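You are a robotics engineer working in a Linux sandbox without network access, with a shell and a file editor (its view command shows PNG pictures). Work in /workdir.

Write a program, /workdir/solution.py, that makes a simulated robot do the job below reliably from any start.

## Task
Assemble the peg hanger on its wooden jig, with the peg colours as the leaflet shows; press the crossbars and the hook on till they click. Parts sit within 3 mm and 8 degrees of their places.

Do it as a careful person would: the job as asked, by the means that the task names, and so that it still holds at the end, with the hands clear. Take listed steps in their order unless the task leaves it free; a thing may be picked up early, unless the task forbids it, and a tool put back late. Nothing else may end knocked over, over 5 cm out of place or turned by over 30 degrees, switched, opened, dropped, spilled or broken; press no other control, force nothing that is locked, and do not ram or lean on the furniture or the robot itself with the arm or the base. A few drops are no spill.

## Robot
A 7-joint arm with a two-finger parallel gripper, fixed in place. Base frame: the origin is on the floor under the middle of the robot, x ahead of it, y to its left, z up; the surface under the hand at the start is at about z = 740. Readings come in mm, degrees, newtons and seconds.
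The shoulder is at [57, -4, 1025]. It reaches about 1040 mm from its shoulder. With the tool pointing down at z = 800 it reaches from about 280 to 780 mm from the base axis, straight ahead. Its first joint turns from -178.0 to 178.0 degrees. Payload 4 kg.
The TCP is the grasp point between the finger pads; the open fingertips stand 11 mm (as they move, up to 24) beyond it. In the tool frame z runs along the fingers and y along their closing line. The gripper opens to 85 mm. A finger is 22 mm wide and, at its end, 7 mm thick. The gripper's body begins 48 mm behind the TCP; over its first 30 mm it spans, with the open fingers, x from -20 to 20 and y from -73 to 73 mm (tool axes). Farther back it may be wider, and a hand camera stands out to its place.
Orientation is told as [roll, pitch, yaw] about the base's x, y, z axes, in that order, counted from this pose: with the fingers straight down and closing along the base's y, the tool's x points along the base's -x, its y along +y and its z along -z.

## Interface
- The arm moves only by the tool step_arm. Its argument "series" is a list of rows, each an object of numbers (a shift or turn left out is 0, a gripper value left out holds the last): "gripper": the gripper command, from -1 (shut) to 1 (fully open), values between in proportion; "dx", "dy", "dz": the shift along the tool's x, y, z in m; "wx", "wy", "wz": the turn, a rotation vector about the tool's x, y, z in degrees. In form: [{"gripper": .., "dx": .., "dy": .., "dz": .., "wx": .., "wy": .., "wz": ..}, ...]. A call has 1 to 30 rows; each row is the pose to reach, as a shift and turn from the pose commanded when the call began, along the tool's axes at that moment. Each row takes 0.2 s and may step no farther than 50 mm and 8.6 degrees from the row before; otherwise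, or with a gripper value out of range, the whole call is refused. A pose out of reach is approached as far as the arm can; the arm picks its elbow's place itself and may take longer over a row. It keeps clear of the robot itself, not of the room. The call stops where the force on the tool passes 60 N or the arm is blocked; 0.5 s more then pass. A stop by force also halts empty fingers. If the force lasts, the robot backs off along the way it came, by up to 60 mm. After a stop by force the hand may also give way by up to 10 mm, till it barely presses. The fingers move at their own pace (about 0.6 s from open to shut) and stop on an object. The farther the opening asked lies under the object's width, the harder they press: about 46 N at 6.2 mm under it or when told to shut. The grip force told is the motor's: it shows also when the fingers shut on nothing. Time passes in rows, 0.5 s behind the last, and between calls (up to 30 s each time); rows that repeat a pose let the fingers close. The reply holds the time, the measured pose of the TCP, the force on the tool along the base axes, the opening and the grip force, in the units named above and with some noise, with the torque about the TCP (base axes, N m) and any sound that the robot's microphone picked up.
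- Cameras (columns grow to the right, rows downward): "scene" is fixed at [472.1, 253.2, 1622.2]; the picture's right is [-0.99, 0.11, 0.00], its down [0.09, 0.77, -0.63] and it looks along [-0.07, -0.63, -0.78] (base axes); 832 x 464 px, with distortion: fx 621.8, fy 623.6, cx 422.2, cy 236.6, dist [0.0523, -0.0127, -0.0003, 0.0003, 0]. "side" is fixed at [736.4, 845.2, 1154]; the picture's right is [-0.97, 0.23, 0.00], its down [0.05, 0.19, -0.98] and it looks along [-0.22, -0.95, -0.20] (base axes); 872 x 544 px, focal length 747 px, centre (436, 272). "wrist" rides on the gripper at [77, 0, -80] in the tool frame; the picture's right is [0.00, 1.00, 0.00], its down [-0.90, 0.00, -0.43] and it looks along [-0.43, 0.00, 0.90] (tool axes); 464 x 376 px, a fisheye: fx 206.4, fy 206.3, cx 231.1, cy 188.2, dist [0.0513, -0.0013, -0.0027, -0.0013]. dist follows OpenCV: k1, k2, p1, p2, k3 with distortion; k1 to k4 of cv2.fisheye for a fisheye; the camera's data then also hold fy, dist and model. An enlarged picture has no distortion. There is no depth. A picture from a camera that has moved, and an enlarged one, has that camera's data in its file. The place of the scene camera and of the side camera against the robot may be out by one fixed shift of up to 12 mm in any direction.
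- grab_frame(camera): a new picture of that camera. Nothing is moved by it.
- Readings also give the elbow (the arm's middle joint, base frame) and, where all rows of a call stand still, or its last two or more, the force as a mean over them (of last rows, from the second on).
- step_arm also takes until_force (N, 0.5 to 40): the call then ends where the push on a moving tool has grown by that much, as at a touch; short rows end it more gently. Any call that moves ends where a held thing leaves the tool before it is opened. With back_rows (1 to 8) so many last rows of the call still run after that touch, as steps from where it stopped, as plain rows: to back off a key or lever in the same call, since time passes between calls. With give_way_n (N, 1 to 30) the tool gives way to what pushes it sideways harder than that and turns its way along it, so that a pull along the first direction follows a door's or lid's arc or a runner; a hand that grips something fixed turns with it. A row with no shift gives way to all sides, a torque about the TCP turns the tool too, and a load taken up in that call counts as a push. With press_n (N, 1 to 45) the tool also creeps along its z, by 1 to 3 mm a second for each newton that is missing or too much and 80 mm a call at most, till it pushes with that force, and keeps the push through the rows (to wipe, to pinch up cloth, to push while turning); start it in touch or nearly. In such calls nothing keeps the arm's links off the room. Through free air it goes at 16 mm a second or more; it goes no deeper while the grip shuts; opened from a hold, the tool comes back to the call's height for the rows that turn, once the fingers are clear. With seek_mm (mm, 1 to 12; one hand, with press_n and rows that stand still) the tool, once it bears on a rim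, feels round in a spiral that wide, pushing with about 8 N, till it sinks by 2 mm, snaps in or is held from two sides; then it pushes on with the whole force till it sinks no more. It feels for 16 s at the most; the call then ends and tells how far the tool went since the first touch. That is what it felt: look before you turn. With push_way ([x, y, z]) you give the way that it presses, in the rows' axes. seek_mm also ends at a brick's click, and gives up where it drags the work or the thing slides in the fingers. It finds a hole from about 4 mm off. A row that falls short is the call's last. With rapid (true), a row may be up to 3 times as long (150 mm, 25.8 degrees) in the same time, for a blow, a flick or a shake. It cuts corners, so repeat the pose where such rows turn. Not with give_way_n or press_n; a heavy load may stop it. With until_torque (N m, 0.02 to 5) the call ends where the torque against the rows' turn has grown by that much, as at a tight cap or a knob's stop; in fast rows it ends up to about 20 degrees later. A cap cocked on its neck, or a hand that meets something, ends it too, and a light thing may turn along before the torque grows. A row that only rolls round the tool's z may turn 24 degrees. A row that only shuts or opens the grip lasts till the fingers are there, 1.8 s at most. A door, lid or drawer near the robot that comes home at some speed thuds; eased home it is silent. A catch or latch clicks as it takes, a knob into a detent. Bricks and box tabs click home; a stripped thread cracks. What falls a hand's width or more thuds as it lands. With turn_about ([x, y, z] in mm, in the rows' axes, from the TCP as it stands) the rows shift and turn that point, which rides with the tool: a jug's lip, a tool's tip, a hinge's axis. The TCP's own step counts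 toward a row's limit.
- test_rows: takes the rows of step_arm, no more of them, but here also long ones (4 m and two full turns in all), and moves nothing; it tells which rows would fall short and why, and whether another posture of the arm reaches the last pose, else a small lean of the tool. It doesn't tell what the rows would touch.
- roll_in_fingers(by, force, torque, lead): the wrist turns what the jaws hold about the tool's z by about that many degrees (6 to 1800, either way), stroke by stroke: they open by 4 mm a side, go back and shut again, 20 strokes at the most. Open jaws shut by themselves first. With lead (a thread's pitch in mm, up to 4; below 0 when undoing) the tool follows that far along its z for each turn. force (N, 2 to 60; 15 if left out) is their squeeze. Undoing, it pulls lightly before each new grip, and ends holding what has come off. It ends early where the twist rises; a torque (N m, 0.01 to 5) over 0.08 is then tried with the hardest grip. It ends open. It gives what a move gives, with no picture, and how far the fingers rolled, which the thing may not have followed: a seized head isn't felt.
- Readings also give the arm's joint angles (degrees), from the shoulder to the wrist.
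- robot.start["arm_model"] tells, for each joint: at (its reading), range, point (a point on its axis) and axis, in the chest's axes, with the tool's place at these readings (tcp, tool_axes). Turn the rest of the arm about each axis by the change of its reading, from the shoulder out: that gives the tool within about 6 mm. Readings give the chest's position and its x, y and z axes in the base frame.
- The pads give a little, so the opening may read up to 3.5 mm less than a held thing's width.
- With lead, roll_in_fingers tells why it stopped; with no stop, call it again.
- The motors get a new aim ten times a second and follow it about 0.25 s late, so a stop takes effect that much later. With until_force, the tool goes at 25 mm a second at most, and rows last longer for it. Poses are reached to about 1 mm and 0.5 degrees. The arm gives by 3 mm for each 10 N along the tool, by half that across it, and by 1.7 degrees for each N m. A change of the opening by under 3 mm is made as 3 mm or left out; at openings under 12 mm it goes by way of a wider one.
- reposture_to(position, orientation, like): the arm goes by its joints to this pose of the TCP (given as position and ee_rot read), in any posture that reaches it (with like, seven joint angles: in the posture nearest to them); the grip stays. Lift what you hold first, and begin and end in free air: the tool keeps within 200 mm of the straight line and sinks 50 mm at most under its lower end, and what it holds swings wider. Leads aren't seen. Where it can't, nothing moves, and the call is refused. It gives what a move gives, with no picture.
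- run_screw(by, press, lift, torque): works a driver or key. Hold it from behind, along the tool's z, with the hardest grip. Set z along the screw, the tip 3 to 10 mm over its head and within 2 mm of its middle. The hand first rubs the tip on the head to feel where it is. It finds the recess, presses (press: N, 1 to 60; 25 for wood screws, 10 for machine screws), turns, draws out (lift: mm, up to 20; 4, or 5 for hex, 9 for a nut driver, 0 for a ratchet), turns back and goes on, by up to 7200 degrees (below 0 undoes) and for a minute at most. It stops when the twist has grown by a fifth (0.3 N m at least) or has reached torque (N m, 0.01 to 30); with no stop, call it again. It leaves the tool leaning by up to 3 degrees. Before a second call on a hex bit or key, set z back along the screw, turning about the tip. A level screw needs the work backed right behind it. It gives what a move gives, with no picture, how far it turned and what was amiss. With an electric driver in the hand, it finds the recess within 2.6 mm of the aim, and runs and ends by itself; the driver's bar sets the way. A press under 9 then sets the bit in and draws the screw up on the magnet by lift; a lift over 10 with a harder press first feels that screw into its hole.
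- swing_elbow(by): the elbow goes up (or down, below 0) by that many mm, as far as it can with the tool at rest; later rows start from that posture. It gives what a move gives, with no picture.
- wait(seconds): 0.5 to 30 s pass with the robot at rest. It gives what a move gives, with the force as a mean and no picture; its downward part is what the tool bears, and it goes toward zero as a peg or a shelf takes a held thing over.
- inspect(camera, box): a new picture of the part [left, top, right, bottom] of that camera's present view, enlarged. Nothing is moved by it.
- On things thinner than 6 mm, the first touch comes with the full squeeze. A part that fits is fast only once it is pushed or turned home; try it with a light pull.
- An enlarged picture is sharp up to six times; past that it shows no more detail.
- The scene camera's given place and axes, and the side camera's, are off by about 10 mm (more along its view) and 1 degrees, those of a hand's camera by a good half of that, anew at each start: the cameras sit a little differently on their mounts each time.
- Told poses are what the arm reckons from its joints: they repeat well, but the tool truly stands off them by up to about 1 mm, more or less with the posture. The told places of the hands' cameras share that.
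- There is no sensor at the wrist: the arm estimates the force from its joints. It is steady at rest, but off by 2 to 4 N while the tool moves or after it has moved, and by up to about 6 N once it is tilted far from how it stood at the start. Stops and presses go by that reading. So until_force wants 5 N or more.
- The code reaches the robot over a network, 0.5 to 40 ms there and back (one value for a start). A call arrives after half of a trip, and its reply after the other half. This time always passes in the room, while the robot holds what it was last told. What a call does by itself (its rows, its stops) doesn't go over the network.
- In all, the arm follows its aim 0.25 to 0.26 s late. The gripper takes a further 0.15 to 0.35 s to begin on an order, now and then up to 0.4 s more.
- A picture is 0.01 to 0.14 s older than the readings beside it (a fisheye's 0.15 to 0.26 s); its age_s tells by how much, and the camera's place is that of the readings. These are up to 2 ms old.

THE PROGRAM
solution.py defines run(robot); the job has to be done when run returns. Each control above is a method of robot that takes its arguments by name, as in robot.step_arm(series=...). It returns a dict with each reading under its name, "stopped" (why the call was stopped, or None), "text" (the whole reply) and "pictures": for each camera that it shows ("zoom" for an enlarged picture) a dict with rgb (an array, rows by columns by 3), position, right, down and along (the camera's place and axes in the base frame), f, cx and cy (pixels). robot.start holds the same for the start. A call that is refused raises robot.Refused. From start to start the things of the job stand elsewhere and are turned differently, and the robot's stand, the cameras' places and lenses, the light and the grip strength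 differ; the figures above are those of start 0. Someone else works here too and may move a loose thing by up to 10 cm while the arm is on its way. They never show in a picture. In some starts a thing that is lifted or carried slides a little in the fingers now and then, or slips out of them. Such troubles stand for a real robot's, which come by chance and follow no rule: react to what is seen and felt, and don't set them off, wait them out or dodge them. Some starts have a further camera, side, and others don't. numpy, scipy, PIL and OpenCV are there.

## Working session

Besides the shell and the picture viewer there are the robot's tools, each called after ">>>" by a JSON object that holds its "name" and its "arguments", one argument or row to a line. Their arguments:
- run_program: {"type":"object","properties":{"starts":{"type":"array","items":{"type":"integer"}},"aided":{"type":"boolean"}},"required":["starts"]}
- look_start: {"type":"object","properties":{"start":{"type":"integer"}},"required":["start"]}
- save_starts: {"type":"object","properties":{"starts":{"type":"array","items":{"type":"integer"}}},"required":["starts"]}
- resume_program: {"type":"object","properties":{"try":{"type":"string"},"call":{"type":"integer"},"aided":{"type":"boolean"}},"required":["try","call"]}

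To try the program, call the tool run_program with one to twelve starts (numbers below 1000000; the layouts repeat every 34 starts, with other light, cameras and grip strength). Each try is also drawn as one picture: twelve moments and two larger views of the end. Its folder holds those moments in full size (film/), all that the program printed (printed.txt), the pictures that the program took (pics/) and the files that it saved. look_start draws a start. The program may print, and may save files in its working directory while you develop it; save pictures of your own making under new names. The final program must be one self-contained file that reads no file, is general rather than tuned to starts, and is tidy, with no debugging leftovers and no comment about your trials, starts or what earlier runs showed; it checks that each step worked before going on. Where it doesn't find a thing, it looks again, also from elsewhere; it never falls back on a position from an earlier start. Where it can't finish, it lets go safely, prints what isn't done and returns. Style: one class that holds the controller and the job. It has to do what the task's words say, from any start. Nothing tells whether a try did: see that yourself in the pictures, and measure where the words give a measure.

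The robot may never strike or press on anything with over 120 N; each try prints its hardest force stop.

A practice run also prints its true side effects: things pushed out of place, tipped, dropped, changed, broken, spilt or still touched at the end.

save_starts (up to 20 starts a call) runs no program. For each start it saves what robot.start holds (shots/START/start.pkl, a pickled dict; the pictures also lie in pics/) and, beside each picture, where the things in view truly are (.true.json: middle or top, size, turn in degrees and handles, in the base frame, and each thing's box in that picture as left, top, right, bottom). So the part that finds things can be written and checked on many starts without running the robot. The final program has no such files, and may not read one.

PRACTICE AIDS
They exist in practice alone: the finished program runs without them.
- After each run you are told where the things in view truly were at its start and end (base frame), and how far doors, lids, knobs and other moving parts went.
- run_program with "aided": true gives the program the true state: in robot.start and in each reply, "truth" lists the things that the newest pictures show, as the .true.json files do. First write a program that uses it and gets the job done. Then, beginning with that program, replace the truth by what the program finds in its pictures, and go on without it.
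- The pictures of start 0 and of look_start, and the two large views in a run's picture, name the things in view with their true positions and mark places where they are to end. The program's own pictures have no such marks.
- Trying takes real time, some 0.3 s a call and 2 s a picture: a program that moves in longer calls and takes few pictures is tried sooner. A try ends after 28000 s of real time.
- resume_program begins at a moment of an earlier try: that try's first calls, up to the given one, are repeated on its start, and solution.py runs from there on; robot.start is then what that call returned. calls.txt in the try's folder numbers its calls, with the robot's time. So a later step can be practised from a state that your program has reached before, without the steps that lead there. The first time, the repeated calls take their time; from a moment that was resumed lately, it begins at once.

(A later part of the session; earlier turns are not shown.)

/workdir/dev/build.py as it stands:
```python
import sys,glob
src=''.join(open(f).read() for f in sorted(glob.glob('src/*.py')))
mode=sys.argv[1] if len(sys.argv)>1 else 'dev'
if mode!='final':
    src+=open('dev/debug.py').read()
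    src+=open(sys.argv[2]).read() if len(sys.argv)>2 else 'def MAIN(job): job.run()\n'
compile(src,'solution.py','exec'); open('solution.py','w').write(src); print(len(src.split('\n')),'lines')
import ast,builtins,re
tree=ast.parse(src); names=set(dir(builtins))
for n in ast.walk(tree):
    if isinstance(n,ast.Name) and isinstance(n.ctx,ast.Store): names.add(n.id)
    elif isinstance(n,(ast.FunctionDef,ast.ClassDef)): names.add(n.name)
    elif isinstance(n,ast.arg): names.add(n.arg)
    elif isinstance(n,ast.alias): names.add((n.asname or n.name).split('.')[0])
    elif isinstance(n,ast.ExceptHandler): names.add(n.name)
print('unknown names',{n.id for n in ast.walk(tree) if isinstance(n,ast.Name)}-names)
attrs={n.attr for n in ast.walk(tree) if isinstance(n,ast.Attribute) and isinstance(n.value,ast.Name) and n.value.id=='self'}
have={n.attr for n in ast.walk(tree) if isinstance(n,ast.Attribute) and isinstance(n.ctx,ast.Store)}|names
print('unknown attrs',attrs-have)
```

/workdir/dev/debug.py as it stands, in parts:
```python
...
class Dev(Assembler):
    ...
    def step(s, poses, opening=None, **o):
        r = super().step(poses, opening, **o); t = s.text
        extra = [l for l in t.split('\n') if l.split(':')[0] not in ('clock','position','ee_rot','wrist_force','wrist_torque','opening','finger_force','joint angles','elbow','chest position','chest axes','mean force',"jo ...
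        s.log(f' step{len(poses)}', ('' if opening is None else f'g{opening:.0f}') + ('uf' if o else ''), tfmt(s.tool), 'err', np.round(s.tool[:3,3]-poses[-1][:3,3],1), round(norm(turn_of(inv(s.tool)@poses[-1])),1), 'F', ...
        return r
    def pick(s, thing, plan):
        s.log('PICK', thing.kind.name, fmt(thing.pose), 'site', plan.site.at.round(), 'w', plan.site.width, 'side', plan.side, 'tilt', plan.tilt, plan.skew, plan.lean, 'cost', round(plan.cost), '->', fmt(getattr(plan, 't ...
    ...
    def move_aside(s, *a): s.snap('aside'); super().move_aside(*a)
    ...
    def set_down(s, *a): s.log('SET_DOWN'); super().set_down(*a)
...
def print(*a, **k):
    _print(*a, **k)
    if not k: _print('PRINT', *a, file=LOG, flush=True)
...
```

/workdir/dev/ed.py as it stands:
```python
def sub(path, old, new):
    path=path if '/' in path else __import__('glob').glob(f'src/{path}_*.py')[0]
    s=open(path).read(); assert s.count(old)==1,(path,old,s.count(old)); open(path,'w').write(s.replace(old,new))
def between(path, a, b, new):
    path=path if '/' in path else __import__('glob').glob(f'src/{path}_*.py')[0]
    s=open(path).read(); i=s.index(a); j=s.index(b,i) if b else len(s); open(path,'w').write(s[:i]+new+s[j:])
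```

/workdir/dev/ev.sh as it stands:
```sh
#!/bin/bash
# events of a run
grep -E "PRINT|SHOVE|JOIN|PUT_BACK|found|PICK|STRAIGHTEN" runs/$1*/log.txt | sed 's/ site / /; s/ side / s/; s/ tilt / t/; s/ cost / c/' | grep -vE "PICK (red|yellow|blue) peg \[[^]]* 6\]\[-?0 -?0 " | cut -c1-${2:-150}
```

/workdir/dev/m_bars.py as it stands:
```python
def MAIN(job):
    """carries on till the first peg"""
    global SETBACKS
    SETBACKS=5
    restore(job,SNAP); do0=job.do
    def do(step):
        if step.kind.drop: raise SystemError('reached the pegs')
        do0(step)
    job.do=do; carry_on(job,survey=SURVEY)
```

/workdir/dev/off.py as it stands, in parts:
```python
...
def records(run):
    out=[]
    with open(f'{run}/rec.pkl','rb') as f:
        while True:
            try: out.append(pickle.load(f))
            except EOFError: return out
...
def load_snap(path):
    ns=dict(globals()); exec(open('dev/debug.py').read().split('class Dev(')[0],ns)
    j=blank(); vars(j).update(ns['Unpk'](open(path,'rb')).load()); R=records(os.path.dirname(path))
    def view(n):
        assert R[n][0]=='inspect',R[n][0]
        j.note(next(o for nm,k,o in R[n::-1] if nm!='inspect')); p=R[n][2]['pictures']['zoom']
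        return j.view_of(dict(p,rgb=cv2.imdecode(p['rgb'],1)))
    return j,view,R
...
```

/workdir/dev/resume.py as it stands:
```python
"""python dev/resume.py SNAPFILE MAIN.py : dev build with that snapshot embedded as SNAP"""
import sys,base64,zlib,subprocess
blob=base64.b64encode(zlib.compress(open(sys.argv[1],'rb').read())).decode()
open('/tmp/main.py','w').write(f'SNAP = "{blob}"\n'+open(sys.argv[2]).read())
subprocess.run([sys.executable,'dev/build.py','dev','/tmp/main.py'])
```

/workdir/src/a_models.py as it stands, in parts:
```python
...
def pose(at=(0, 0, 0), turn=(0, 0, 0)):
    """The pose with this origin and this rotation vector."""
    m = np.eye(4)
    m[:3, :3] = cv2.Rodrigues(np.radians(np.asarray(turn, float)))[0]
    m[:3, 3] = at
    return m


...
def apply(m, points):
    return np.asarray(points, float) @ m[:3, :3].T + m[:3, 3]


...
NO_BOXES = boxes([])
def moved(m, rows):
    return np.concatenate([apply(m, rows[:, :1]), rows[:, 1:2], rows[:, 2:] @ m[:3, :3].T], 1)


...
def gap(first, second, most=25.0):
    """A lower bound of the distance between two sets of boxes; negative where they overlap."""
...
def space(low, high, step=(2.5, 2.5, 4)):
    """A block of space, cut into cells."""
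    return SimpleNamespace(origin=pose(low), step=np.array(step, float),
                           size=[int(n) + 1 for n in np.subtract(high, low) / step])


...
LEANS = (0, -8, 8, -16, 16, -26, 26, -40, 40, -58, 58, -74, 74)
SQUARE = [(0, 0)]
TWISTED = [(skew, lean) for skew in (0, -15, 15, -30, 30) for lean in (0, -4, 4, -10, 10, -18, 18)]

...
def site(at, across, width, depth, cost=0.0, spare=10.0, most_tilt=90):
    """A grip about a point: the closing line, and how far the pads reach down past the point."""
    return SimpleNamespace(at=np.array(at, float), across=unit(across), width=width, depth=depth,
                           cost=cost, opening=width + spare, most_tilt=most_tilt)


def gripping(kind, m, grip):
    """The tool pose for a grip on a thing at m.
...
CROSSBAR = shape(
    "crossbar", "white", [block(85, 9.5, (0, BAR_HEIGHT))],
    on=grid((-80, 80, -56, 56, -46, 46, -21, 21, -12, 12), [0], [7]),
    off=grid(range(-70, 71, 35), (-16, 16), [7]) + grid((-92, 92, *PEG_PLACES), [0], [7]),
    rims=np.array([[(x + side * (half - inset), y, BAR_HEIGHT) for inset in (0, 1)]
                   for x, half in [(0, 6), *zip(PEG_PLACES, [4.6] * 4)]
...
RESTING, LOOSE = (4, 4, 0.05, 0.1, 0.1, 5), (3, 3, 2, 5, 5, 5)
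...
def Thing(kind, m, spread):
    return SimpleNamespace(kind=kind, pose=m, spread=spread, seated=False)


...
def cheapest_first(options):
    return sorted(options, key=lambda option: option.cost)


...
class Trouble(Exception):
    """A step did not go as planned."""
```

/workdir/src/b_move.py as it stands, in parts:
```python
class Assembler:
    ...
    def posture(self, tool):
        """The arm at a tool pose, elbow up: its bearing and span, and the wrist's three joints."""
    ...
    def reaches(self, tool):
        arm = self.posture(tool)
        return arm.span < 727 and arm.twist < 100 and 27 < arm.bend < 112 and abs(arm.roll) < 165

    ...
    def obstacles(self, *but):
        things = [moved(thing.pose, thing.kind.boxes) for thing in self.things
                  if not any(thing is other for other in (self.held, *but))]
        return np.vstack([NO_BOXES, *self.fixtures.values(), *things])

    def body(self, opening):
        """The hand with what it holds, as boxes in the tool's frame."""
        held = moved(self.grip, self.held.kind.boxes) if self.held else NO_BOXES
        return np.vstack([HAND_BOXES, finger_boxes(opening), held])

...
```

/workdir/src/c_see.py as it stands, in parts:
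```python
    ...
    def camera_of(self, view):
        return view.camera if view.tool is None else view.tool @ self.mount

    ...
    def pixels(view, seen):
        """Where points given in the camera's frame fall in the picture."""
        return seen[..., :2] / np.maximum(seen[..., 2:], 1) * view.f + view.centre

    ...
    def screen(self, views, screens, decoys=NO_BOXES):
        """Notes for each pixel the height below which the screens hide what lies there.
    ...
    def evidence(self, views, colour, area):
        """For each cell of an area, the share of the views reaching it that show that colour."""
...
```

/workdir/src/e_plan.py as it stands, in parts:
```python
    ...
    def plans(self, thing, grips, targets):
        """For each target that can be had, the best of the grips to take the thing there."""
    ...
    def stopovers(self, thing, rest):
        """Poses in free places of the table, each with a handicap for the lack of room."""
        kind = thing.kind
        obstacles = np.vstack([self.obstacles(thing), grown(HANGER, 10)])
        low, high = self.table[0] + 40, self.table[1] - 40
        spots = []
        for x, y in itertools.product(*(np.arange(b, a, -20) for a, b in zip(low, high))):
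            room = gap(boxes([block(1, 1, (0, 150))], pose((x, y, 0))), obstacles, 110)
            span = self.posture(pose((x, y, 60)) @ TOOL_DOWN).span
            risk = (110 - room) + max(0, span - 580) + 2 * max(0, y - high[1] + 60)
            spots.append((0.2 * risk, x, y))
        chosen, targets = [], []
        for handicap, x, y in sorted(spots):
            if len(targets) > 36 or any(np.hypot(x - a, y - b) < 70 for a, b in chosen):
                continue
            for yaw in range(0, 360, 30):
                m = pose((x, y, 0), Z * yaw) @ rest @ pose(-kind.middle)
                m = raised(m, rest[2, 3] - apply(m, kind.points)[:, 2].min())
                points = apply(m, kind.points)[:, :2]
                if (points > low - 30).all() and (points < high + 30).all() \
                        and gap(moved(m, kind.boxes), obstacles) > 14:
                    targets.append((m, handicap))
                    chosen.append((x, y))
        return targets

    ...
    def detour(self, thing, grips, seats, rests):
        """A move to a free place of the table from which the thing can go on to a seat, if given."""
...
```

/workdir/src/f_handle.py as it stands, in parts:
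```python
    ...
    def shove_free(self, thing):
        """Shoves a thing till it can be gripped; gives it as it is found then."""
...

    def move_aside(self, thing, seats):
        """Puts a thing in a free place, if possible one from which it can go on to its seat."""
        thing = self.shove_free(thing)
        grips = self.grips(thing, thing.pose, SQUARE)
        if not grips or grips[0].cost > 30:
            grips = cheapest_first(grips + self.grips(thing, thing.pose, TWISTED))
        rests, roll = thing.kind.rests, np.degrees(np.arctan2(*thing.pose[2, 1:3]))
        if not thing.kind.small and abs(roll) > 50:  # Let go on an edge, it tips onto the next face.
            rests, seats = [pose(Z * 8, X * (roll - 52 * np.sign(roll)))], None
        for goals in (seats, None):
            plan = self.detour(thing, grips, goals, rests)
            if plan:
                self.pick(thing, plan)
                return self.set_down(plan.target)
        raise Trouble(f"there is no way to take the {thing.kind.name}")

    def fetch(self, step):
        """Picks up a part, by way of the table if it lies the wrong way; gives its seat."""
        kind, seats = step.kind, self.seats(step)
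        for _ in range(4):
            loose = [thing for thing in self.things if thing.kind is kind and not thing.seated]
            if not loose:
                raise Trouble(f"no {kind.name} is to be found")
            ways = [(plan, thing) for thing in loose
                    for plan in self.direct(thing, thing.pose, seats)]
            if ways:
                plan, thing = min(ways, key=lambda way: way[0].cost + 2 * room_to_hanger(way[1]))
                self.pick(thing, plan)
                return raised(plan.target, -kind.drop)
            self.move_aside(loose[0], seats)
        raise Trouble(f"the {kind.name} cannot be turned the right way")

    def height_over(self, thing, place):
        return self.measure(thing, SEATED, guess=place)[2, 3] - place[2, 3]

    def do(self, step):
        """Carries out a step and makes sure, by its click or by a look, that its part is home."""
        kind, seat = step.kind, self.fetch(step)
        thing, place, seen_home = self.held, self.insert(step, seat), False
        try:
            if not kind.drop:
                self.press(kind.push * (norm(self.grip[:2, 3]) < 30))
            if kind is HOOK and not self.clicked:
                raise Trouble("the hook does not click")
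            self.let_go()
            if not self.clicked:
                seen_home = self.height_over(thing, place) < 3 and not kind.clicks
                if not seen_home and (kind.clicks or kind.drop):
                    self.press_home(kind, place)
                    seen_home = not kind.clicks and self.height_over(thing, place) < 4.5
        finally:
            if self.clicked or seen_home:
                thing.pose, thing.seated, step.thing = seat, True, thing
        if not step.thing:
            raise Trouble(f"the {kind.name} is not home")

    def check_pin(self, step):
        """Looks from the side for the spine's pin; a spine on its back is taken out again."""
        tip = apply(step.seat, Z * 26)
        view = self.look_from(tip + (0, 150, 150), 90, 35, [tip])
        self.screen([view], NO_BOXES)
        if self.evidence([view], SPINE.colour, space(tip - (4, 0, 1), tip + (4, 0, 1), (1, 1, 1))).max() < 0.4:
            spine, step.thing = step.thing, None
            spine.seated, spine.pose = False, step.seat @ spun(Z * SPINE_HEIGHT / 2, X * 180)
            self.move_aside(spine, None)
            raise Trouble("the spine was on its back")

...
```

```bash
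cd /workdir && sed -n '/^#48 PICK/,/not home/p' runs/041_start366/log.txt | cut -c1-170 | tail -42
```

```text
#48 PICK crossbar [331.8 51.9 0][-0 -0 89.8] site [0 0 4] w 19 side 1 tilt 0 0 0 cost 0 -> [-75 0 80][0 0 90]
#49  step7 g29 [332.6 52.9 96] psi 90 lean 0 err [0.8 1.1 0.1] 0.3 F [2 0 0] op 28.1  
#50  fit143 crossbar v1 sup 0.87 [329.8 51.5 0][-0 0 90.6] d [-2 -0.3 0] [-0 0 0.7]
#51  step3  [330.2 51.6 86.1] psi 90 lean 0 err [0.4 0.1 0.2] 0.3 F [3 0 0] op 28.4  
#52  step18 uf [329.2 51.2 25.6] psi 90 lean 0 err [-0.6 -0.3 -0.3] 0.3 F [1 -1 -1] op 28.4  
#53  step3 g0 [329.1 51.2 25.7] psi 91 lean 0 err [-0.7 -0.4 -0.2] 0.0 F [1 -1 -1] op 18.7  
#54  step7  [330.1 51 65.8] psi 91 lean 0 err [0.3 -0.5 -0.1] 0.0 F [2 0 -1] op 18.7  
#54 INSERT crossbar
#55  step15  [-74.8 -1.2 141.7] psi 90 lean 0 err [0.2 -0.9 1] 0.3 F [2 0 -1] op 18.7  
#56  fit144 crossbar v1 sup 0.98 [0.5 0.2 25.6][0.1 180 -0.3] d [0.9 0.1 -0] [0 0.1 -0]
#57  fit145 spine v1 sup 0.72 [-0 0.6 70][0 -0 0] d [-0 0.6 0] [0 -0 0]
#58  step3  [-74.4 0.7 128.9] psi 90 lean 0 err [0.5 -0.3 0.3] 0.3 F [2 0 -1] op 18.7  
#59  step9 uf [-74.8 0.8 121] psi 90 lean 0 err [0.1 -0.2 0.4] 0.3 F [1 0 -1] op 18.7  
#60  step12 uf [-74.8 0.1 106] psi 90 lean 0 err [0.1 -0.7 2.9] 0.3 F [1 0 0] op 18.7 stopped in row 12: the force on the tool chan ["stopped in row 12: the force on the 
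#60   in at [-0.8 0 0.4][0.2 0.1 0.2]
#61  step3  [-75 -0 105.9] psi 90 lean 0 err [-0.1 -0.1 2.9] 0.1 F [-1 2 8] op 18.7  
#62  step3  [-75 0.1 105.9] psi 90 lean 0 err [-0.2 -0.1 5.9] 0.1 F [-1 3 11] op 18.7  
#63  step3  [-75 0.1 105.8] psi 90 lean 0 err [-0.2 -0.1 8.8] 0.1 F [-3 4 17] op 18.7  
#64  step3  [-75 0.1 105.8] psi 90 lean 0 err [-0.2 -0.1 11.8] 0.2 F [-3 5 22] op 18.7  
#65  step3  [-75.1 -0 105.8] psi 90 lean 0 err [-0.3 -0.1 14.8] 0.2 F [-4 7 29] op 18.7  
#66  step2  [-75.2 0.1 105.8] psi 90 lean 0 err [-0.1 0.1 1.5] 0.1 F [1 1 6] op 18.7  
#67  step3 g27 [-75 -0.1 104.4] psi 90 lean 0 err [0.1 -0.1 0.1] 0.1 F [2 0 2] op 26.3  
#68  step8  [-75.5 0.5 174.2] psi 90 lean 0 err [-0.4 0.3 -0.2] 0.1 F [1 0 -1] op 26.3  
#69  fit146 crossbar v1 sup 0.99 [-75 -0.4 80.7][-0.2 0.2 90.1] d [0.1 -0.7 0.7] [-0.2 -0 0.1]
#69 PRESS_HOME
#70  step4 g10 [-75.5 -0.1 181.7] psi 90 lean 0 err [-0.4 -0.4 -0.4] 0.4 F [1 -1 -1] op 10.4  
#71  step3  [-75 -0.3 177.2] psi 90 lean 0 err [0.1 -0.7 0.1] 0.4 F [1 0 -1] op 10.4  
#72  step22 uf [-75.7 0.3 112.9] psi 90 lean 0 err [-0.6 -0.1 3.8] 0.4 F [0 0 0] op 10.4 stopped in row 22: the force on the tool chan ["stopped in row 22: the force on t
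#73  step3  [-76 -0.6 112.9] psi 90 lean 0 err [-0.4 -0.9 3] 0.1 F [0 -1 5] op 10.4  
#74  step3  [-76 -0.6 112.9] psi 90 lean 0 err [-0.4 -0.9 6] 0.2 F [-1 0 11] op 10.4  
#75  step3  [-76 -0.6 112.9] psi 90 lean 1 err [-0.4 -0.9 9] 0.3 F [-2 1 16] op 10.4  
#76  step3  [-76.2 -0.6 112.8] psi 90 lean 1 err [-0.5 -0.9 11.9] 0.3 F [-3 3 22] op 10.4  
#77  step3  [-76.2 -0.6 112.8] psi 90 lean 1 err [-0.5 -0.9 14.9] 0.4 F [-4 4 27] op 10.4  
#78  step3  [-76.2 -0.6 112.8] psi 90 lean 1 err [-0.5 -0.9 17.9] 0.5 F [-6 5 33] op 10.4  
#79  step3  [-76.2 -0.6 112.8] psi 90 lean 1 err [-0.5 -0.9 20.9] 0.5 F [-6 6 38] op 10.4  
#80  step3  [-76.1 -0.6 112.7] psi 90 lean 1 err [-0.4 -0.8 23.8] 0.6 F [-8 8 44] op 10.8  
#81  step3  [-76.2 -0.6 112.7] psi 90 lean 1 err [-0.6 -0.8 26.8] 0.6 F [-9 9 49] op 10.8  
#82  step4  [-76.7 -0.9 113] psi 90 lean 1 err [-0.4 -0.3 1.8] 0.1 F [0 0 4] op 10.4  
#83  step6  [-74.8 0.6 182.1] psi 90 lean 0 err [0.2 0.2 0] 0.2 F [2 0 -2] op 10.4  
PRINT the crossbar is not home
```

```bash
cd /workdir && ls runs/041_start366/*.jpg | head -30 | tr '\n' ' '; python - <<'EOF'
import cv2,numpy as np
exec(open('dev/off.py').read())
R=records('runs/041_start366')
ns=[k for k in range(50,95) if R[k][0]=='inspect']; print(ns)
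ims=[cv2.resize(cv2.imdecode(R[k][2]['pictures']['zoom']['rgb'],1)[:,:,::-1],(700,700)) for k in (ns[0],ns[3],ns[4],ns[5],ns[6],ns[2])]
cv2.imwrite('v/a.png',np.vstack([np.hstack(ims[:3]),np.hstack(ims[3:])]))
EOF
```

```text
[50, 56, 57, 69, 86, 88, 90, 92, 94]ls: cannot access 'runs/041_start366/*.jpg': No such file or directory
```

View /workdir/v/a.png

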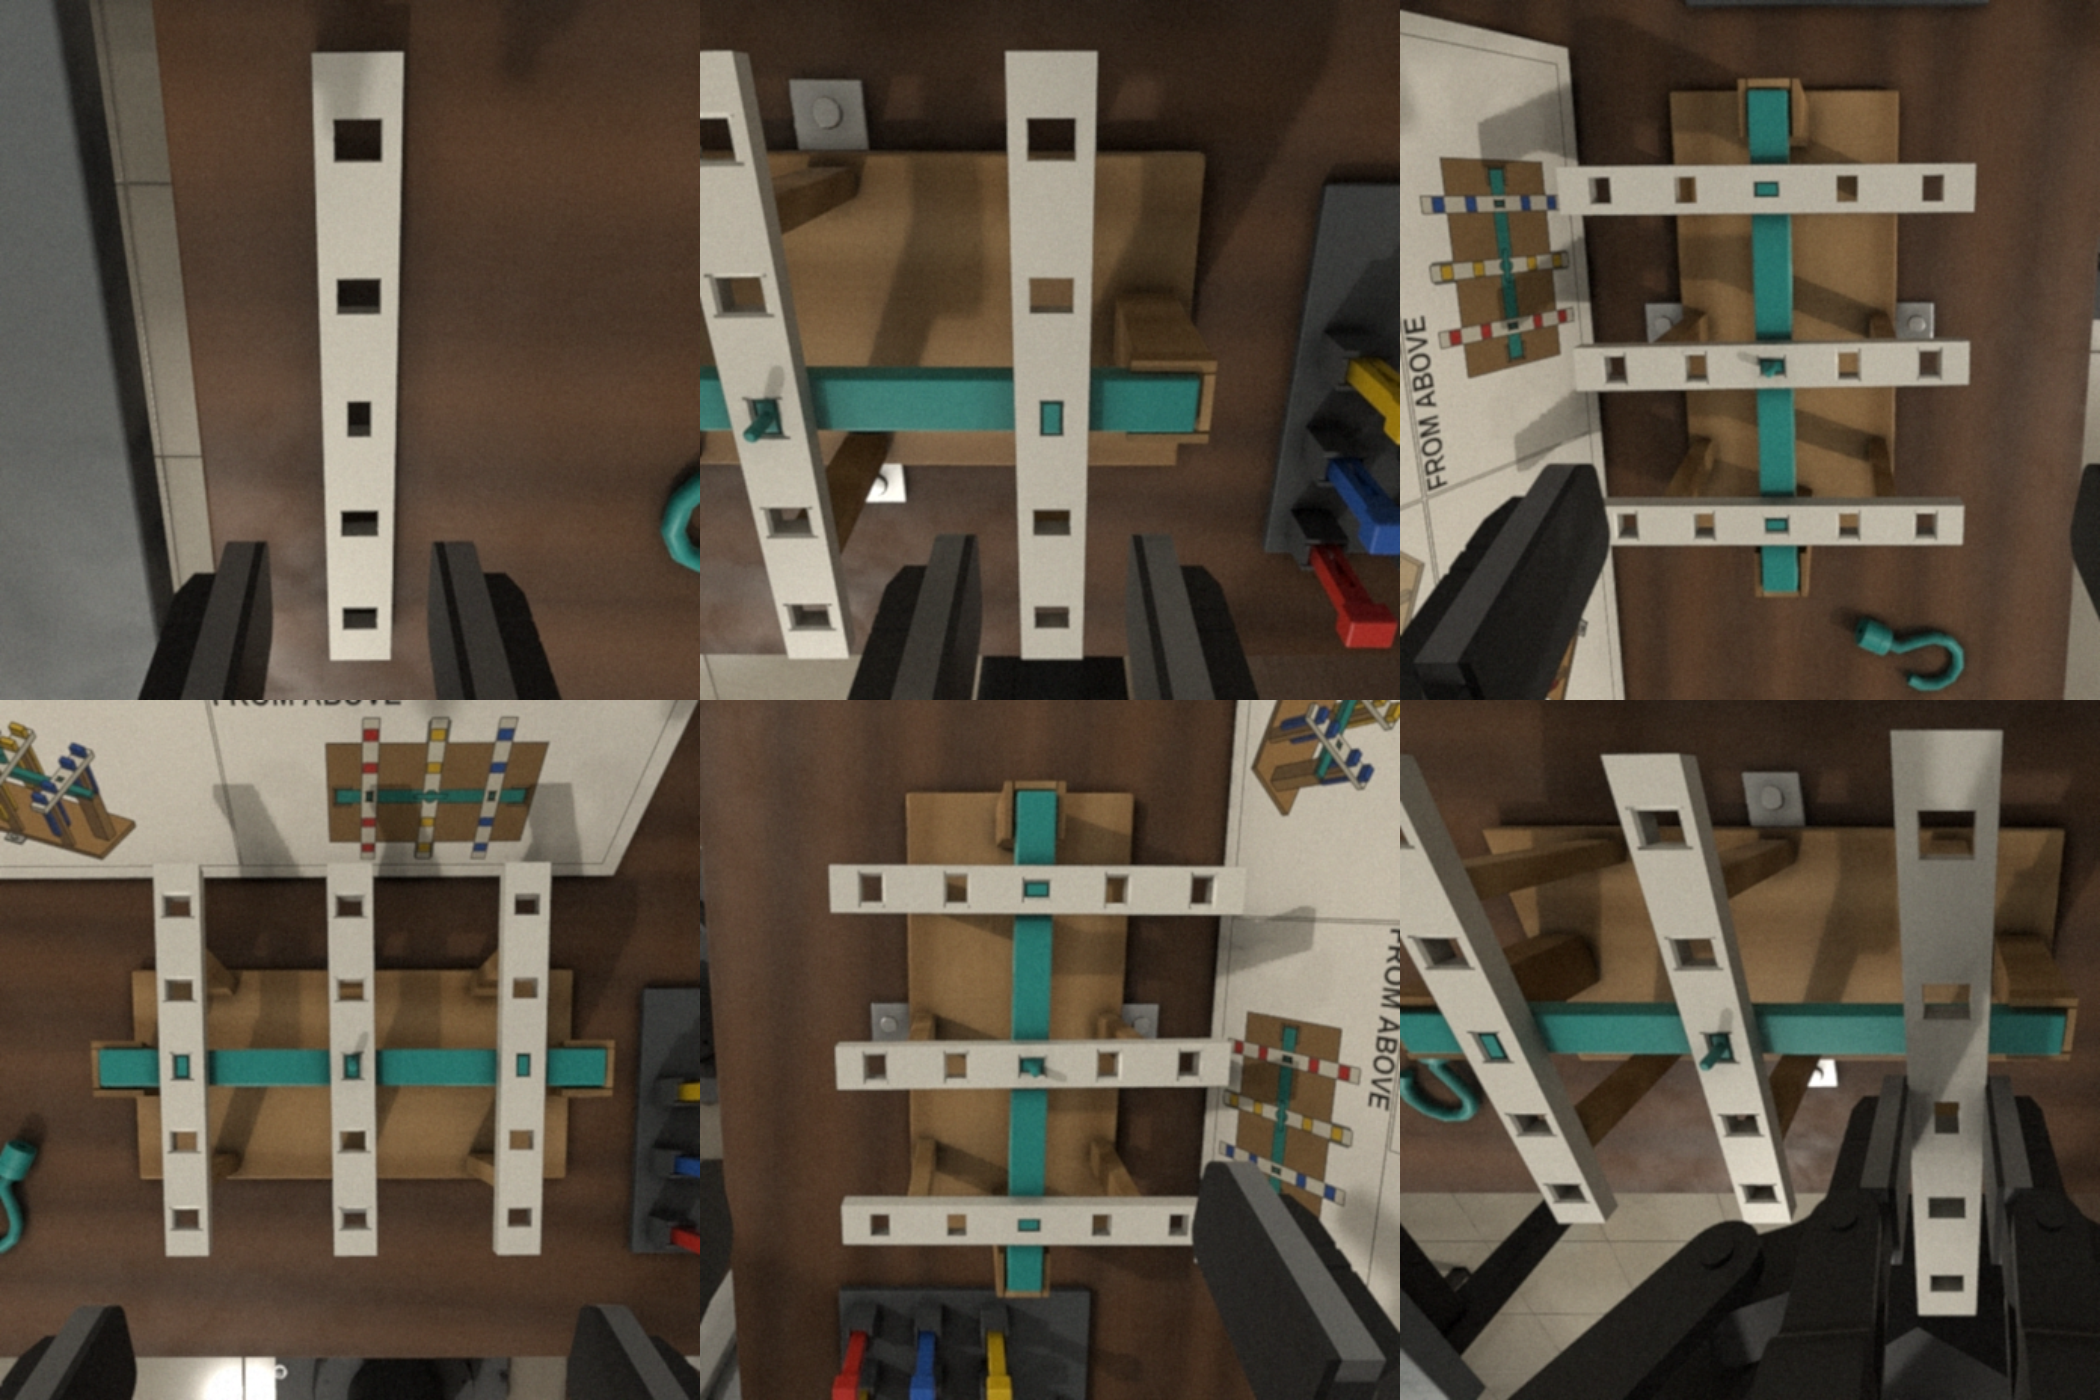

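```bash
cd /workdir && cat > /tmp/e.py <<'EOF'
exec(open('dev/ed.py').read())
sub('e','''                points = apply(m, kind.points)[:, :2]
                if (points > low - 30).all() and (points < high + 30).all() \\
                        and gap(moved(m, kind.boxes), obstacles) > 14:
''','''                points = apply(m, kind.points)
                inside = np.minimum(points[:, :2] - low, high - points[:, :2]).min()
                if inside > max(-30, points[:, 2].max() - 105) \\
                        and gap(moved(m, kind.boxes), obstacles) > 14:
''')
between('f','    def move_aside(self, thing, seats):','    def fetch(self, step):','''    def move_aside(self, thing, seats=None, rests=None):
        """Puts a thing in a free place, if possible one from which it can go on to its seat."""
        thing = self.shove_free(thing)
        grips = self.grips(thing, thing.pose, SQUARE)
        if not grips or grips[0].cost > 30:
            grips = cheapest_first(grips + self.grips(thing, thing.pose, TWISTED))
        roll = np.degrees(np.arctan2(*thing.pose[2, 1:3]))
        if not thing.kind.small and abs(roll) > 50:  # Let go on an edge, it tips onto the next face.
            rests, seats = [pose(Z * 8, X * (roll - 52 * np.sign(roll)))], None
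        for goals in (seats, None):
            plan = self.detour(thing, grips, goals, rests or thing.kind.rests)
            if plan:
                self.pick(thing, plan)
                return self.set_down(plan.target)
        raise Trouble(f"there is no way to take the {thing.kind.name}")

''')
sub('f','''        if not step.thing:
            raise Trouble(f"the {kind.name} is not home")
''','''        if not step.thing and kind is CROSSBAR and self.height_over(thing, place) < 2:
            self.move_aside(thing, rests=END_OVER_END)
            raise Trouble("the crossbar does not click with this face up")
        if not step.thing:
            raise Trouble(f"the {kind.name} is not home")
''')
sub('f',"self.move_aside(spine, None)","self.move_aside(spine)")
sub('a','''SQUARE = [(0, 0)]
''','''END_OVER_END = [pose(turn=Y * pitch) for pitch in (114, -114, 102, -102)]
SQUARE = [(0, 0)]
''')
EOF
python /tmp/e.py; sed -i 's/def move_aside(s, \*a): s.snap(.aside.); super().move_aside(\*a)/def move_aside(s, *a, **k): s.snap("aside"); super().move_aside(*a, **k)/' dev/debug.py; grep -n "def move_aside" dev/debug.py; ls runs/041_start366/snap*; cat > /tmp/t3.py <<'EOF'
exec(open('dev/off.py').read())
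j,view,R=load_snap('runs/041_start366/snap114.pkl')
b=[t for t in j.things if t.kind is CROSSBAR and not t.seated][0]
for x in (-75,0,75):
  j.things=[t for t in j.things if t is b or t.kind is not CROSSBAR or t.pose[0,3]>x+10]
  for yaw in (90,-90):
    b.pose=pose((x,0,80),Z*yaw)
    G=j.grips(b,b.pose,SQUARE); t=time.time()
    pl=j.detour(b,G,None,END_OVER_END); print(x,len(G),pl and (pl.site.at,pl.side,pl.tilt,round(pl.cost),apply(pl.target,b.kind.middle).round(),pl.target[:3,0],(pl.target@inv(pl.hold))[:3,2:].T),round(time.time()-t,1))
EOF
python /tmp/t3.py
```

```text
60:    def move_aside(s, *a, **k): s.snap("aside"); super().move_aside(*a, **k)
runs/041_start366/snap0.pkl
runs/041_start366/snap114.pkl
runs/041_start366/snap155.pkl
runs/041_start366/snap185.pkl
runs/041_start366/snap223.pkl
runs/041_start366/snap253.pkl
runs/041_start366/snap293.pkl
runs/041_start366/snap323.pkl
runs/041_start366/snap36.pkl
runs/041_start366/snap84.pkl
-75 53 None 1.4
-75 53 None 1.4
0 53 None 1.4
0 53 None 1.4
75 63 None 1.5
75 63 None 1.5
```

```bash
cd /workdir && cat > /tmp/t3.py <<'EOF'
exec(open('dev/off.py').read())
j,view,R=load_snap('runs/041_start366/snap114.pkl')
b=[t for t in j.things if t.kind is CROSSBAR and not t.seated][0]
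b.pose=pose((-75,0,80),Z*90)
G=j.grips(b,b.pose,SQUARE)
print([(int(g.site.at[0]),g.side,g.tilt) for g in G if abs(g.tilt)>30])
for rest in END_OVER_END:
    T=j.stopovers(b,rest); print(len(T),{tuple(apply(m,b.kind.middle).round()) for m,h in T})
for x in (50,82):
  for side in (1,-1):
    for tilt in (48,54,60,-48,-54,-60):
        g=SimpleNamespace(site=[s for s in CROSSBAR.sites if s.at[0]==x][0],side=side,tilt=tilt,skew=0,lean=0); t=gripping(CROSSBAR,b.pose,g)
        if t[1,2]<0: a=j.posture(t); print(x,side,tilt,t[:3,3].round(),{k:round(v) for k,v in vars(a).items()},j.reaches(t),round(gap(moved(t,j.body(29)),j.obstacles(b))))
EOF
python /tmp/t3.py
```

```text
[(20, 1, -32), (50, 1, -32), (74, 1, -32), (82, 1, -32)]
38 {(np.float64(-228.0), np.float64(-128.0), np.float64(79.0)), (np.float64(-288.0), np.float64(-168.0), np.float64(79.0)), (np.float64(192.0), np.float64(-48.0), np.float64(79.0)), (np.float64(-248.0), np.float64(-48.0), np.float64(79.0)), (np.float64(252.0), np.float64(-8.0), np.float64(79.0)), (np.float64(-168.0), np.float64(-68.0), np.float64(79.0)), (np.float64(172.0), np.float64(32.0), np.float64(79.0))}
38 {(np.float64(-228.0), np.float64(-128.0), np.float64(79.0)), (np.float64(-288.0), np.float64(-168.0), np.float64(79.0)), (np.float64(192.0), np.float64(-48.0), np.float64(79.0)), (np.float64(-248.0), np.float64(-48.0), np.float64(79.0)), (np.float64(252.0), np.float64(-8.0), np.float64(79.0)), (np.float64(-168.0), np.float64(-68.0), np.float64(79.0)), (np.float64(172.0), np.float64(32.0), np.float64(79.0))}
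38 {(np.float64(252.0), np.float64(-8.0), np.float64(84.0)), (np.float64(-168.0), np.float64(-68.0), np.float64(84.0)), (np.float64(172.0), np.float64(32.0), np.float64(84.0)), (np.float64(-228.0), np.float64(-128.0), np.float64(84.0)), (np.float64(-268.0), np.float64(-68.0), np.float64(84.0)), (np.float64(192.0), np.float64(-48.0), np.float64(84.0))}
38 {(np.float64(252.0), np.float64(-8.0), np.float64(84.0)), (np.float64(-168.0), np.float64(-68.0), np.float64(84.0)), (np.float64(172.0), np.float64(32.0), np.float64(84.0)), (np.float64(-228.0), np.float64(-128.0), np.float64(84.0)), (np.float64(-268.0), np.float64(-68.0), np.float64(84.0)), (np.float64(192.0), np.float64(-48.0), np.float64(84.0))}
50 1 48 [-75 60 106] {'bearing': -57, 'span': 209, 'twist': 169, 'bend': 56, 'roll': -178} False 7
50 1 54 [-75 62 105] {'bearing': -58, 'span': 185, 'twist': 169, 'bend': 75, 'roll': -175} False 7
50 1 60 [-75 64 103] {'bearing': -60, 'span': 168, 'twist': 167, 'bend': 96, 'roll': -171} False 7
50 -1 -48 [-75 60 106] {'bearing': -57, 'span': 209, 'twist': 169, 'bend': 56, 'roll': 2} False 7
50 -1 -54 [-75 62 105] {'bearing': -58, 'span': 185, 'twist': 169, 'bend': 75, 'roll': 5} False 7
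50 -1 -60 [-75 64 103] {'bearing': -60, 'span': 168, 'twist': 167, 'bend': 96, 'roll': 9} False 7
82 1 48 [-75 92 106] {'bearing': -59, 'span': 178, 'twist': 168, 'bend': 63, 'roll': -176} False 22
82 1 54 [-75 94 105] {'bearing': -61, 'span': 154, 'twist': 167, 'bend': 87, 'roll': -171} False 23
82 1 60 [-75 96 103] {'bearing': -64, 'span': 138, 'twist': 163, 'bend': 112, 'roll': -164} False 24
82 -1 -48 [-75 92 106] {'bearing': -59, 'span': 178, 'twist': 168, 'bend': 63, 'roll': 4} False 22
82 -1 -54 [-75 94 105] {'bearing': -61, 'span': 154, 'twist': 167, 'bend': 87, 'roll': 9} False 23
82 -1 -60 [-75 96 103] {'bearing': -64, 'span': 138, 'twist': 163, 'bend': 112, 'roll': 16} False 24
```

```bash
cd /workdir && cat > /tmp/e.py <<'EOF'
exec(open('dev/ed.py').read())
sub('f','def move_aside(self, thing, seats=None, rests=None):','def move_aside(self, thing, seats=None):')
sub('f','''        roll = np.degrees(np.arctan2(*thing.pose[2, 1:3]))
''','''        rests, roll = thing.kind.rests, np.degrees(np.arctan2(*thing.pose[2, 1:3]))
''')
sub('f','goals, rests or thing.kind.rests)','goals, rests)')
sub('f','self.move_aside(thing, rests=END_OVER_END)','self.turn_over(thing)')
sub('f','''    def fetch(self, step):''','''    def turn_over(self, bar):
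        """Lays a crossbar on the table, then turns it end over end till it tips onto its other face."""
        flat, tipping = (self.stopovers(bar, pose(turn=Y * pitch)) for pitch in (0, 114))
        for plan in self.plans(bar, self.grips(bar, bar.pose, SQUARE), flat):
            for turn in self.plans(bar, self.grips(bar, plan.target, SQUARE), tipping):
                for move in (plan, turn):
                    self.pick(bar, move)
                    self.set_down(move.target)
                return

    def fetch(self, step):''')
sub('a','''END_OVER_END = [pose(turn=Y * pitch) for pitch in (114, -114, 102, -102)]
''','')
EOF
python /tmp/e.py; cat > /tmp/t3.py <<'EOF'
exec(open('dev/off.py').read())
for f in ('041_start366/snap114','039_start373/snap124','039_start370/snap131','036_start352/snap79'):
    j,view,R=load_snap(f'runs/{f}.pkl')
    b=Thing(CROSSBAR,pose((-75,0,80),Z*90),RESTING); j.things=[t for t in j.things if abs(t.pose[0,3]+75)>20]+[b]
    def pick(t,pl): print('  ',pl.site.at,pl.side,pl.tilt,round(pl.cost),apply(pl.target,b.kind.middle).round(),pl.target[:3,0],(pl.target@inv(pl.hold))[:3,2])
    j.pick=pick; j.set_down=lambda m:None
    t=time.time(); j.turn_over(b); print(f,round(time.time()-t,1))
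EOF
python /tmp/t3.py
```

```text
   [0 0 4] 1 0 9 [292 -8 4] [-0.5 -0.9 0] [0 0 -1]
   [0 0 4] -1 54 44 [192 -48 79] [-0.4 -0.2 -0.9] [-0.7 -0.4 -0.5]
041_start366/snap114 4.9
   [0 0 4] 1 0 21 [272 72 4] [-0.5 -0.9 0] [0 0 -1]
   [0 0 4] -1 54 76 [192 -68 79] [-0.2 -0.4 -0.9] [-0.4 -0.7 -0.5]
039_start373/snap124 3.9
   [0 0 4] 1 0 41 [-48 132 4] [-1 0 0] [0 0 -1]
   [0 0 4] -1 54 78 [212 -148 79] [-0.4 -0.2 -0.9] [-0.7 -0.4 -0.5]
039_start370/snap131 4.8
   [0 0 4] 1 0 35 [272 112 4] [1 0 0] [0 0 -1]
   [0 0 4] -1 54 81 [232 -28 79] [-0.2 -0.4 -0.9] [-0.4 -0.7 -0.5]
036_start352/snap79 4.2
```

```bash
cd /workdir && wc -l runs/041_start366/calls.txt; head -3 runs/041_start366/calls.txt | cut -c1-200; sed -n '152,158p' runs/041_start366/calls.txt | cut -c1-120; (echo SURVEY=False; cat dev/m_bars.py) > /tmp/m2.py; python dev/resume.py runs/041_start366/snap36.pkl /tmp/m2.py; grep -n "^#3[3-7] " runs/041_start366/log.txt | grep -v fit | cut -c1-100
```

```text
481 runs/041_start366/calls.txt
1 5.5 s step_arm
2 6.2 s step_arm
3 6.2 s inspect
152 298.5 s inspect
153 300.6 s step_arm
154 300.7 s inspect
155 302.8 s step_arm
156 302.9 s inspect
157 326.9 s step_arm
158 326.9 s inspect
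1871 lines
unknown names set()
unknown attrs set()
90:#33  step8 g85 [35.8 -38 204.8] psi 90 lean 25 err [0.1 0.2 -0.2] 0.3 F [1 -1 -1] op 85.3  
91:#35  step8 g85 [-54 139.7 192.7] psi 90 lean 15 err [0.2 0.2 -0.1] 0.3 F [1 -1 -1] op 85.3  
98:#36   found crossbar [-54.2 -41.7 53.3][27.5 -33.8 94.2]
99:#36   found hook [194.2 40.6 9.5][-92.6 24.7 -22.6]
100:#36 PICK crossbar [-54.2 -41.7 53.3][27.5 -33.8 94.2] site [50 0 4] w 19 side 1 tilt 10 0 0 cost
101:#37  step11 g29 [-52.4 -52.8 166.8] psi 101 lean 28 err [0.2 -0.2 0] 0.1 F [1 0 0] op 28.4  
```

```bash
cd /workdir && python dev/resume.py runs/041_start366/snap114.pkl /tmp/m2.py
```

```text
1871 lines
unknown names set()
unknown attrs set()
```

>>> {"name": "resume_program", "arguments": {
  "try": "041_start366",
  "call": 234
}}

```text
start 366: the program ran to its end; ended at 655 s after 114 calls; force stops 0; side effects: none; picture: runs/043_start366/film.png
truly, at the start (base frame, mm): hanger spine middle [677.0, -101.0, 754.0], turned 131.0 degrees; red peg middle [237.0, -449.0, 779.0], turned -135.0 degrees; red peg middle [237.0, -392.0, 779.0], turned -135.0 degrees; red peg middle [209.0, -534.0, 779.0], turned -135.0 degrees; red peg middle [209.0, -477.0, 779.0], turned -135.0 degrees; yellow peg middle [152.0, -477.0, 779.0], turned -135.0 degrees; yellow peg middle [294.0, -449.0, 779.0], turned -135.0 degrees; yellow peg middle [209.0, -421.0, 779.0], turned -135.0 degrees; yellow peg middle [237.0, -505.0, 779.0], turned -135.0 degrees; blue peg middle [265.0, -477.0, 779.0], turned -135.0 degrees; blue peg middle [180.0, -449.0, 779.0], turned -135.0 degrees; blue peg middle [265.0, -421.0, 779.0], turned -135.0 degrees; blue peg middle [181.0, -506.0, 779.0], turned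 -135.0 degrees; white crossbar middle [533.0, -195.0, 744.0], turned -130.0 degrees; white crossbar middle [374.0, -190.0, 744.0], turned 137.0 degrees; white crossbar middle [598.0, -94.0, 744.0], turned -139.0 degrees
truly, at the end (base frame, mm): hanger spine middle [432.0, -325.0, 824.0], turned 45.0 degrees; red peg middle [237.0, -449.0, 779.0], turned -135.0 degrees; red peg middle [237.0, -392.0, 779.0], turned -135.0 degrees; red peg middle [209.0, -534.0, 779.0], turned -135.0 degrees; red peg middle [209.0, -477.0, 779.0], turned -135.0 degrees; yellow peg middle [152.0, -477.0, 779.0], turned -135.0 degrees; yellow peg middle [294.0, -449.0, 779.0], turned -135.0 degrees; yellow peg middle [209.0, -421.0, 779.0], turned -135.0 degrees; yellow peg middle [237.0, -505.0, 779.0], turned -135.0 degrees; blue peg middle [265.0, -477.0, 779.0], turned -135.0 degrees; blue peg middle [180.0, -449.0, 779.0], turned -135.0 degrees; blue peg middle [265.0, -421.0, 779.0], turned -135.0 degrees; blue peg middle [181.0, -506.0, 779.0], turned -135.0 degrees; white crossbar middle [432.0, -325.0, 824.0], turned -134.0 degrees; white crossbar middle [379.0, -378.0, 824.0], turned -135.0 degrees; white crossbar middle [485.0, -272.0, 824.0], turned -135.0 degrees
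the crossbar does not click with this face up
do:1868 < work:1722 < assemble:1736 < run:1749 < carry_on:1799 SystemError('reached the pegs')
calls 113 cpu 13 clock 655.0
```

```bash
cd /workdir && bash dev/ev.sh 043; (echo SURVEY=False; cat dev/m_bars.py) > /tmp/m2.py; python dev/resume.py runs/039_start370/snap115.pkl /tmp/m2.py
```

```text
#0 PICK crossbar [-75 -0.8 80.4][1.3 1.1 90.1] [0 0 4] w 19 s1 t0 0 0 c1 -> [-75 0 80][0 0 90]
#1 STRAIGHTEN [-9 -12 21 114 9 64 -18]
#41 PICK crossbar [-74.9 -0.8 80.1][-0.5 0.5 90.3] [0 0 4] w 19 s1 t0 0 0 c9 -> [292 -8 0][-0 -0 -120]
#54 PICK crossbar [292.3 -9 0][-0 0 -120.3] [0 0 4] w 19 s-1 t54 0 0 c44 -> [188.8 -49.8 80.9][-29.7 111 19.3]
PRINT the crossbar does not click with this face up
#93   found crossbar [218 -32.5 -0][0 0 30.2]
#93   found hook [194.2 40.6 9.5][-92.6 24.7 -22.7]
#93 PICK crossbar [218 -32.5 -0][0 0 30.2] [0 0 4] w 19 s1 t0 0 0 c0 -> [-75 0 80][0 0 90]
PRINT do:1868 < work:1722 < assemble:1736 < run:1749 < carry_on:1799 SystemError('reached the pegs')
PRINT calls 113 cpu 13 clock 655.0
1871 lines
unknown names set()
unknown attrs set()
```

>>> {"name": "resume_program", "arguments": {
  "try": "039_start370",
  "call": 115
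}}

```text
start 370: the program ran to its end; ended at 745 s after 235 calls; force stops 0; side effects: none; picture: runs/044_start370/film.png
truly, at the start (base frame, mm): hanger spine middle [598.0, -219.0, 754.0], turned -33.0 degrees; red peg middle [202.0, -626.0, 779.0], turned -135.0 degrees; red peg middle [202.0, -569.0, 779.0], turned -135.0 degrees; red peg middle [174.0, -711.0, 779.0], turned -135.0 degrees; red peg middle [174.0, -654.0, 779.0], turned -135.0 degrees; yellow peg middle [117.0, -654.0, 779.0], turned -135.0 degrees; yellow peg middle [258.0, -626.0, 779.0], turned -135.0 degrees; yellow peg middle [173.0, -597.0, 779.0], turned -135.0 degrees; yellow peg middle [202.0, -682.0, 779.0], turned -135.0 degrees; blue peg middle [230.0, -654.0, 779.0], turned -135.0 degrees; blue peg middle [145.0, -626.0, 779.0], turned -135.0 degrees; blue peg middle [230.0, -597.0, 779.0], turned -135.0 degrees; blue peg middle [145.0, -682.0, 779.0], turned -135.0 degrees; white crossbar middle [545.0, -361.0, 744.0], turned -117.0 degrees; white crossbar middle [430.0, -285.0, 744.0], turned 148.0 degrees; white crossbar middle [591.0, -307.0, 744.0], turned -135.0 degrees
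truly, at the end (base frame, mm): hanger spine middle [211.0, -498.0, 754.0], turned -134.0 degrees; red peg middle [202.0, -626.0, 779.0], turned -135.0 degrees; red peg middle [202.0, -569.0, 779.0], turned -135.0 degrees; red peg middle [174.0, -711.0, 779.0], turned -135.0 degrees; red peg middle [174.0, -654.0, 779.0], turned -135.0 degrees; yellow peg middle [117.0, -654.0, 779.0], turned -135.0 degrees; yellow peg middle [258.0, -626.0, 779.0], turned -135.0 degrees; yellow peg middle [173.0, -597.0, 779.0], turned -135.0 degrees; yellow peg middle [202.0, -682.0, 779.0], turned -135.0 degrees; blue peg middle [230.0, -654.0, 779.0], turned -135.0 degrees; blue peg middle [145.0, -626.0, 779.0], turned -135.0 degrees; blue peg middle [230.0, -597.0, 779.0], turned -135.0 degrees; blue peg middle [145.0, -682.0, 779.0], turned -135.0 degrees; white crossbar middle [545.0, -361.0, 744.0], turned -117.0 degrees; white crossbar middle [430.0, -285.0, 744.0], turned 148.0 degrees; white crossbar middle [591.0, -307.0, 744.0], turned -135.0 degrees
the spine was on its back
the spine is not where it should be
the spine was on its back
the spine was on its back
the spine was on its back
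Not done: spine, crossbar, crossbar, crossbar, red peg, red peg, red peg, red peg, yellow peg, yellow peg, yellow peg, yellow peg, blue peg, blue peg, blue peg, blue peg, hook
calls 234 cpu 59 clock 745.3
```

```bash
cd /workdir && bash dev/ev.sh 044 | grep -v "found [ch]"
```

```text
#0 PICK spine [-0.9 24.1 44.4][-1.7 18.3 8.4] [-45 0 5] w 16 s1 t0 0 0 c6 -> [0 0 70][0 0 0]
#18 PICK spine [0 0 80][180 0 0] [0 0 5] w 16 s1 t20 0 0 c50 -> [-128 143.4 27.1][128 0 0]
PRINT the spine was on its back
#54   found spine [-127.6 146.5 8][90 1.4 1.4]
#54 PICK spine [-127.6 146.5 8][90 1.4 1.4] [25 0 5] w 10.0 s-1 t-10 0 0 c50 -> [-208 140.9 12.7][38 0 0]
#65 PICK spine [-208.3 131.9 0][0 -0 0.3] [75 0 5] w 16 s1 t0 0 0 c9 -> [0 0 70][0 0 0]
PRINT the spine is not where it should be
#86   found spine [-209.4 143.3 0][-0 -0 0]
#86 PICK spine [-209.4 143.3 0][-0 -0 0] [75 0 5] w 16 s1 t0 0 0 c9 -> [0 0 70][0 0 0]
#104 PICK spine [0 0 80][180 0 0] [0 0 5] w 16 s1 t20 0 0 c50 -> [-128 143.4 27.1][128 0 0]
PRINT the spine was on its back
#146   found spine [-129.7 135.7 -0][0 -0 0.8]
#146 PICK spine [-129.7 135.7 -0][0 -0 0.8] [0 0 5] w 16 s1 t0 0 0 c0 -> [0 0 70][0 0 0]
#164 PICK spine [0 0 80][180 0 0] [0 0 5] w 16 s1 t20 0 0 c50 -> [-128 143.4 27.1][128 0 0]
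PRINT the spine was on its back
#200   found spine [-129.6 132.7 -0][-0 0 0.6]
#200 PICK spine [-129.6 132.7 -0][-0 0 0.6] [0 0 5] w 16 s1 t0 0 0 c0 -> [0 0 70][0 0 0]
#218 PICK spine [0 0 80][180 0 0] [0 0 5] w 16 s1 t20 0 0 c50 -> [-128 143.4 27.1][128 0 0]
#225 STRAIGHTEN [-113 40 -77 78 19 90 86]
PRINT the spine was on its back
PRINT Not done: spine, crossbar, crossbar, crossbar, red peg, red peg, red peg, red peg, yellow peg, yellow peg, yellow peg, yellow peg, blue peg, blu
PRINT calls 234 cpu 59 clock 745.3
```

```bash
cd /workdir && cat > /tmp/t3.py <<'EOF'
exec(open('dev/off.py').read())
ims=[]
for n in (18,104,164,218):
    j,view,R=load_snap(f'runs/044_start370/snap{n}.pkl')
    k=max(k for k in range(n+2) if R[k][0]=='inspect'); v=view(k)
    tip=np.array([0,0,96.]); j.screen([v],NO_BOXES)
    e=j.evidence([v],'teal',space(tip-(4,0,1),tip+(4,0,1),(1,1,1))); print(k,e[:,0].round(2))
    im=v.rgb[:,:,::-1].clip(0,255).astype(np.uint8).copy(); s=j.pixels(v,apply(inv(j.camera_of(v)),[tip]))[0].astype(int); cv2.circle(im,tuple(s),12,(0,0,255),1)
    ims.append(cv2.resize(im,(400,400)))
cv2.imwrite('v/a.png',np.hstack(ims))
EOF
python /tmp/t3.py
```

```text
18 [[0 0 0 0 0 0 0 0 0]
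 [0 0 0 0 0 0 0 0 0]
 [0 0 0 0 0 0 0 0 0]]
104 [[0 0 0 0 0 0 0 0 0]
 [0 0 0 0 0 0 0 0 0]
 [0 0 0 0 0 0 0 0 0]]
164 [[0 0 0 0 0 0 0 0 0]
 [0 0 0 0 0 0 0 0 0]
 [0 0 0 0 0 0 0 0 0]]
218 [[0 0 0 0 0 0 0 0 0]
 [0 0 0 0 0 0 0 0 0]
 [0 0 0 0 0 0 0 0 0]]
```

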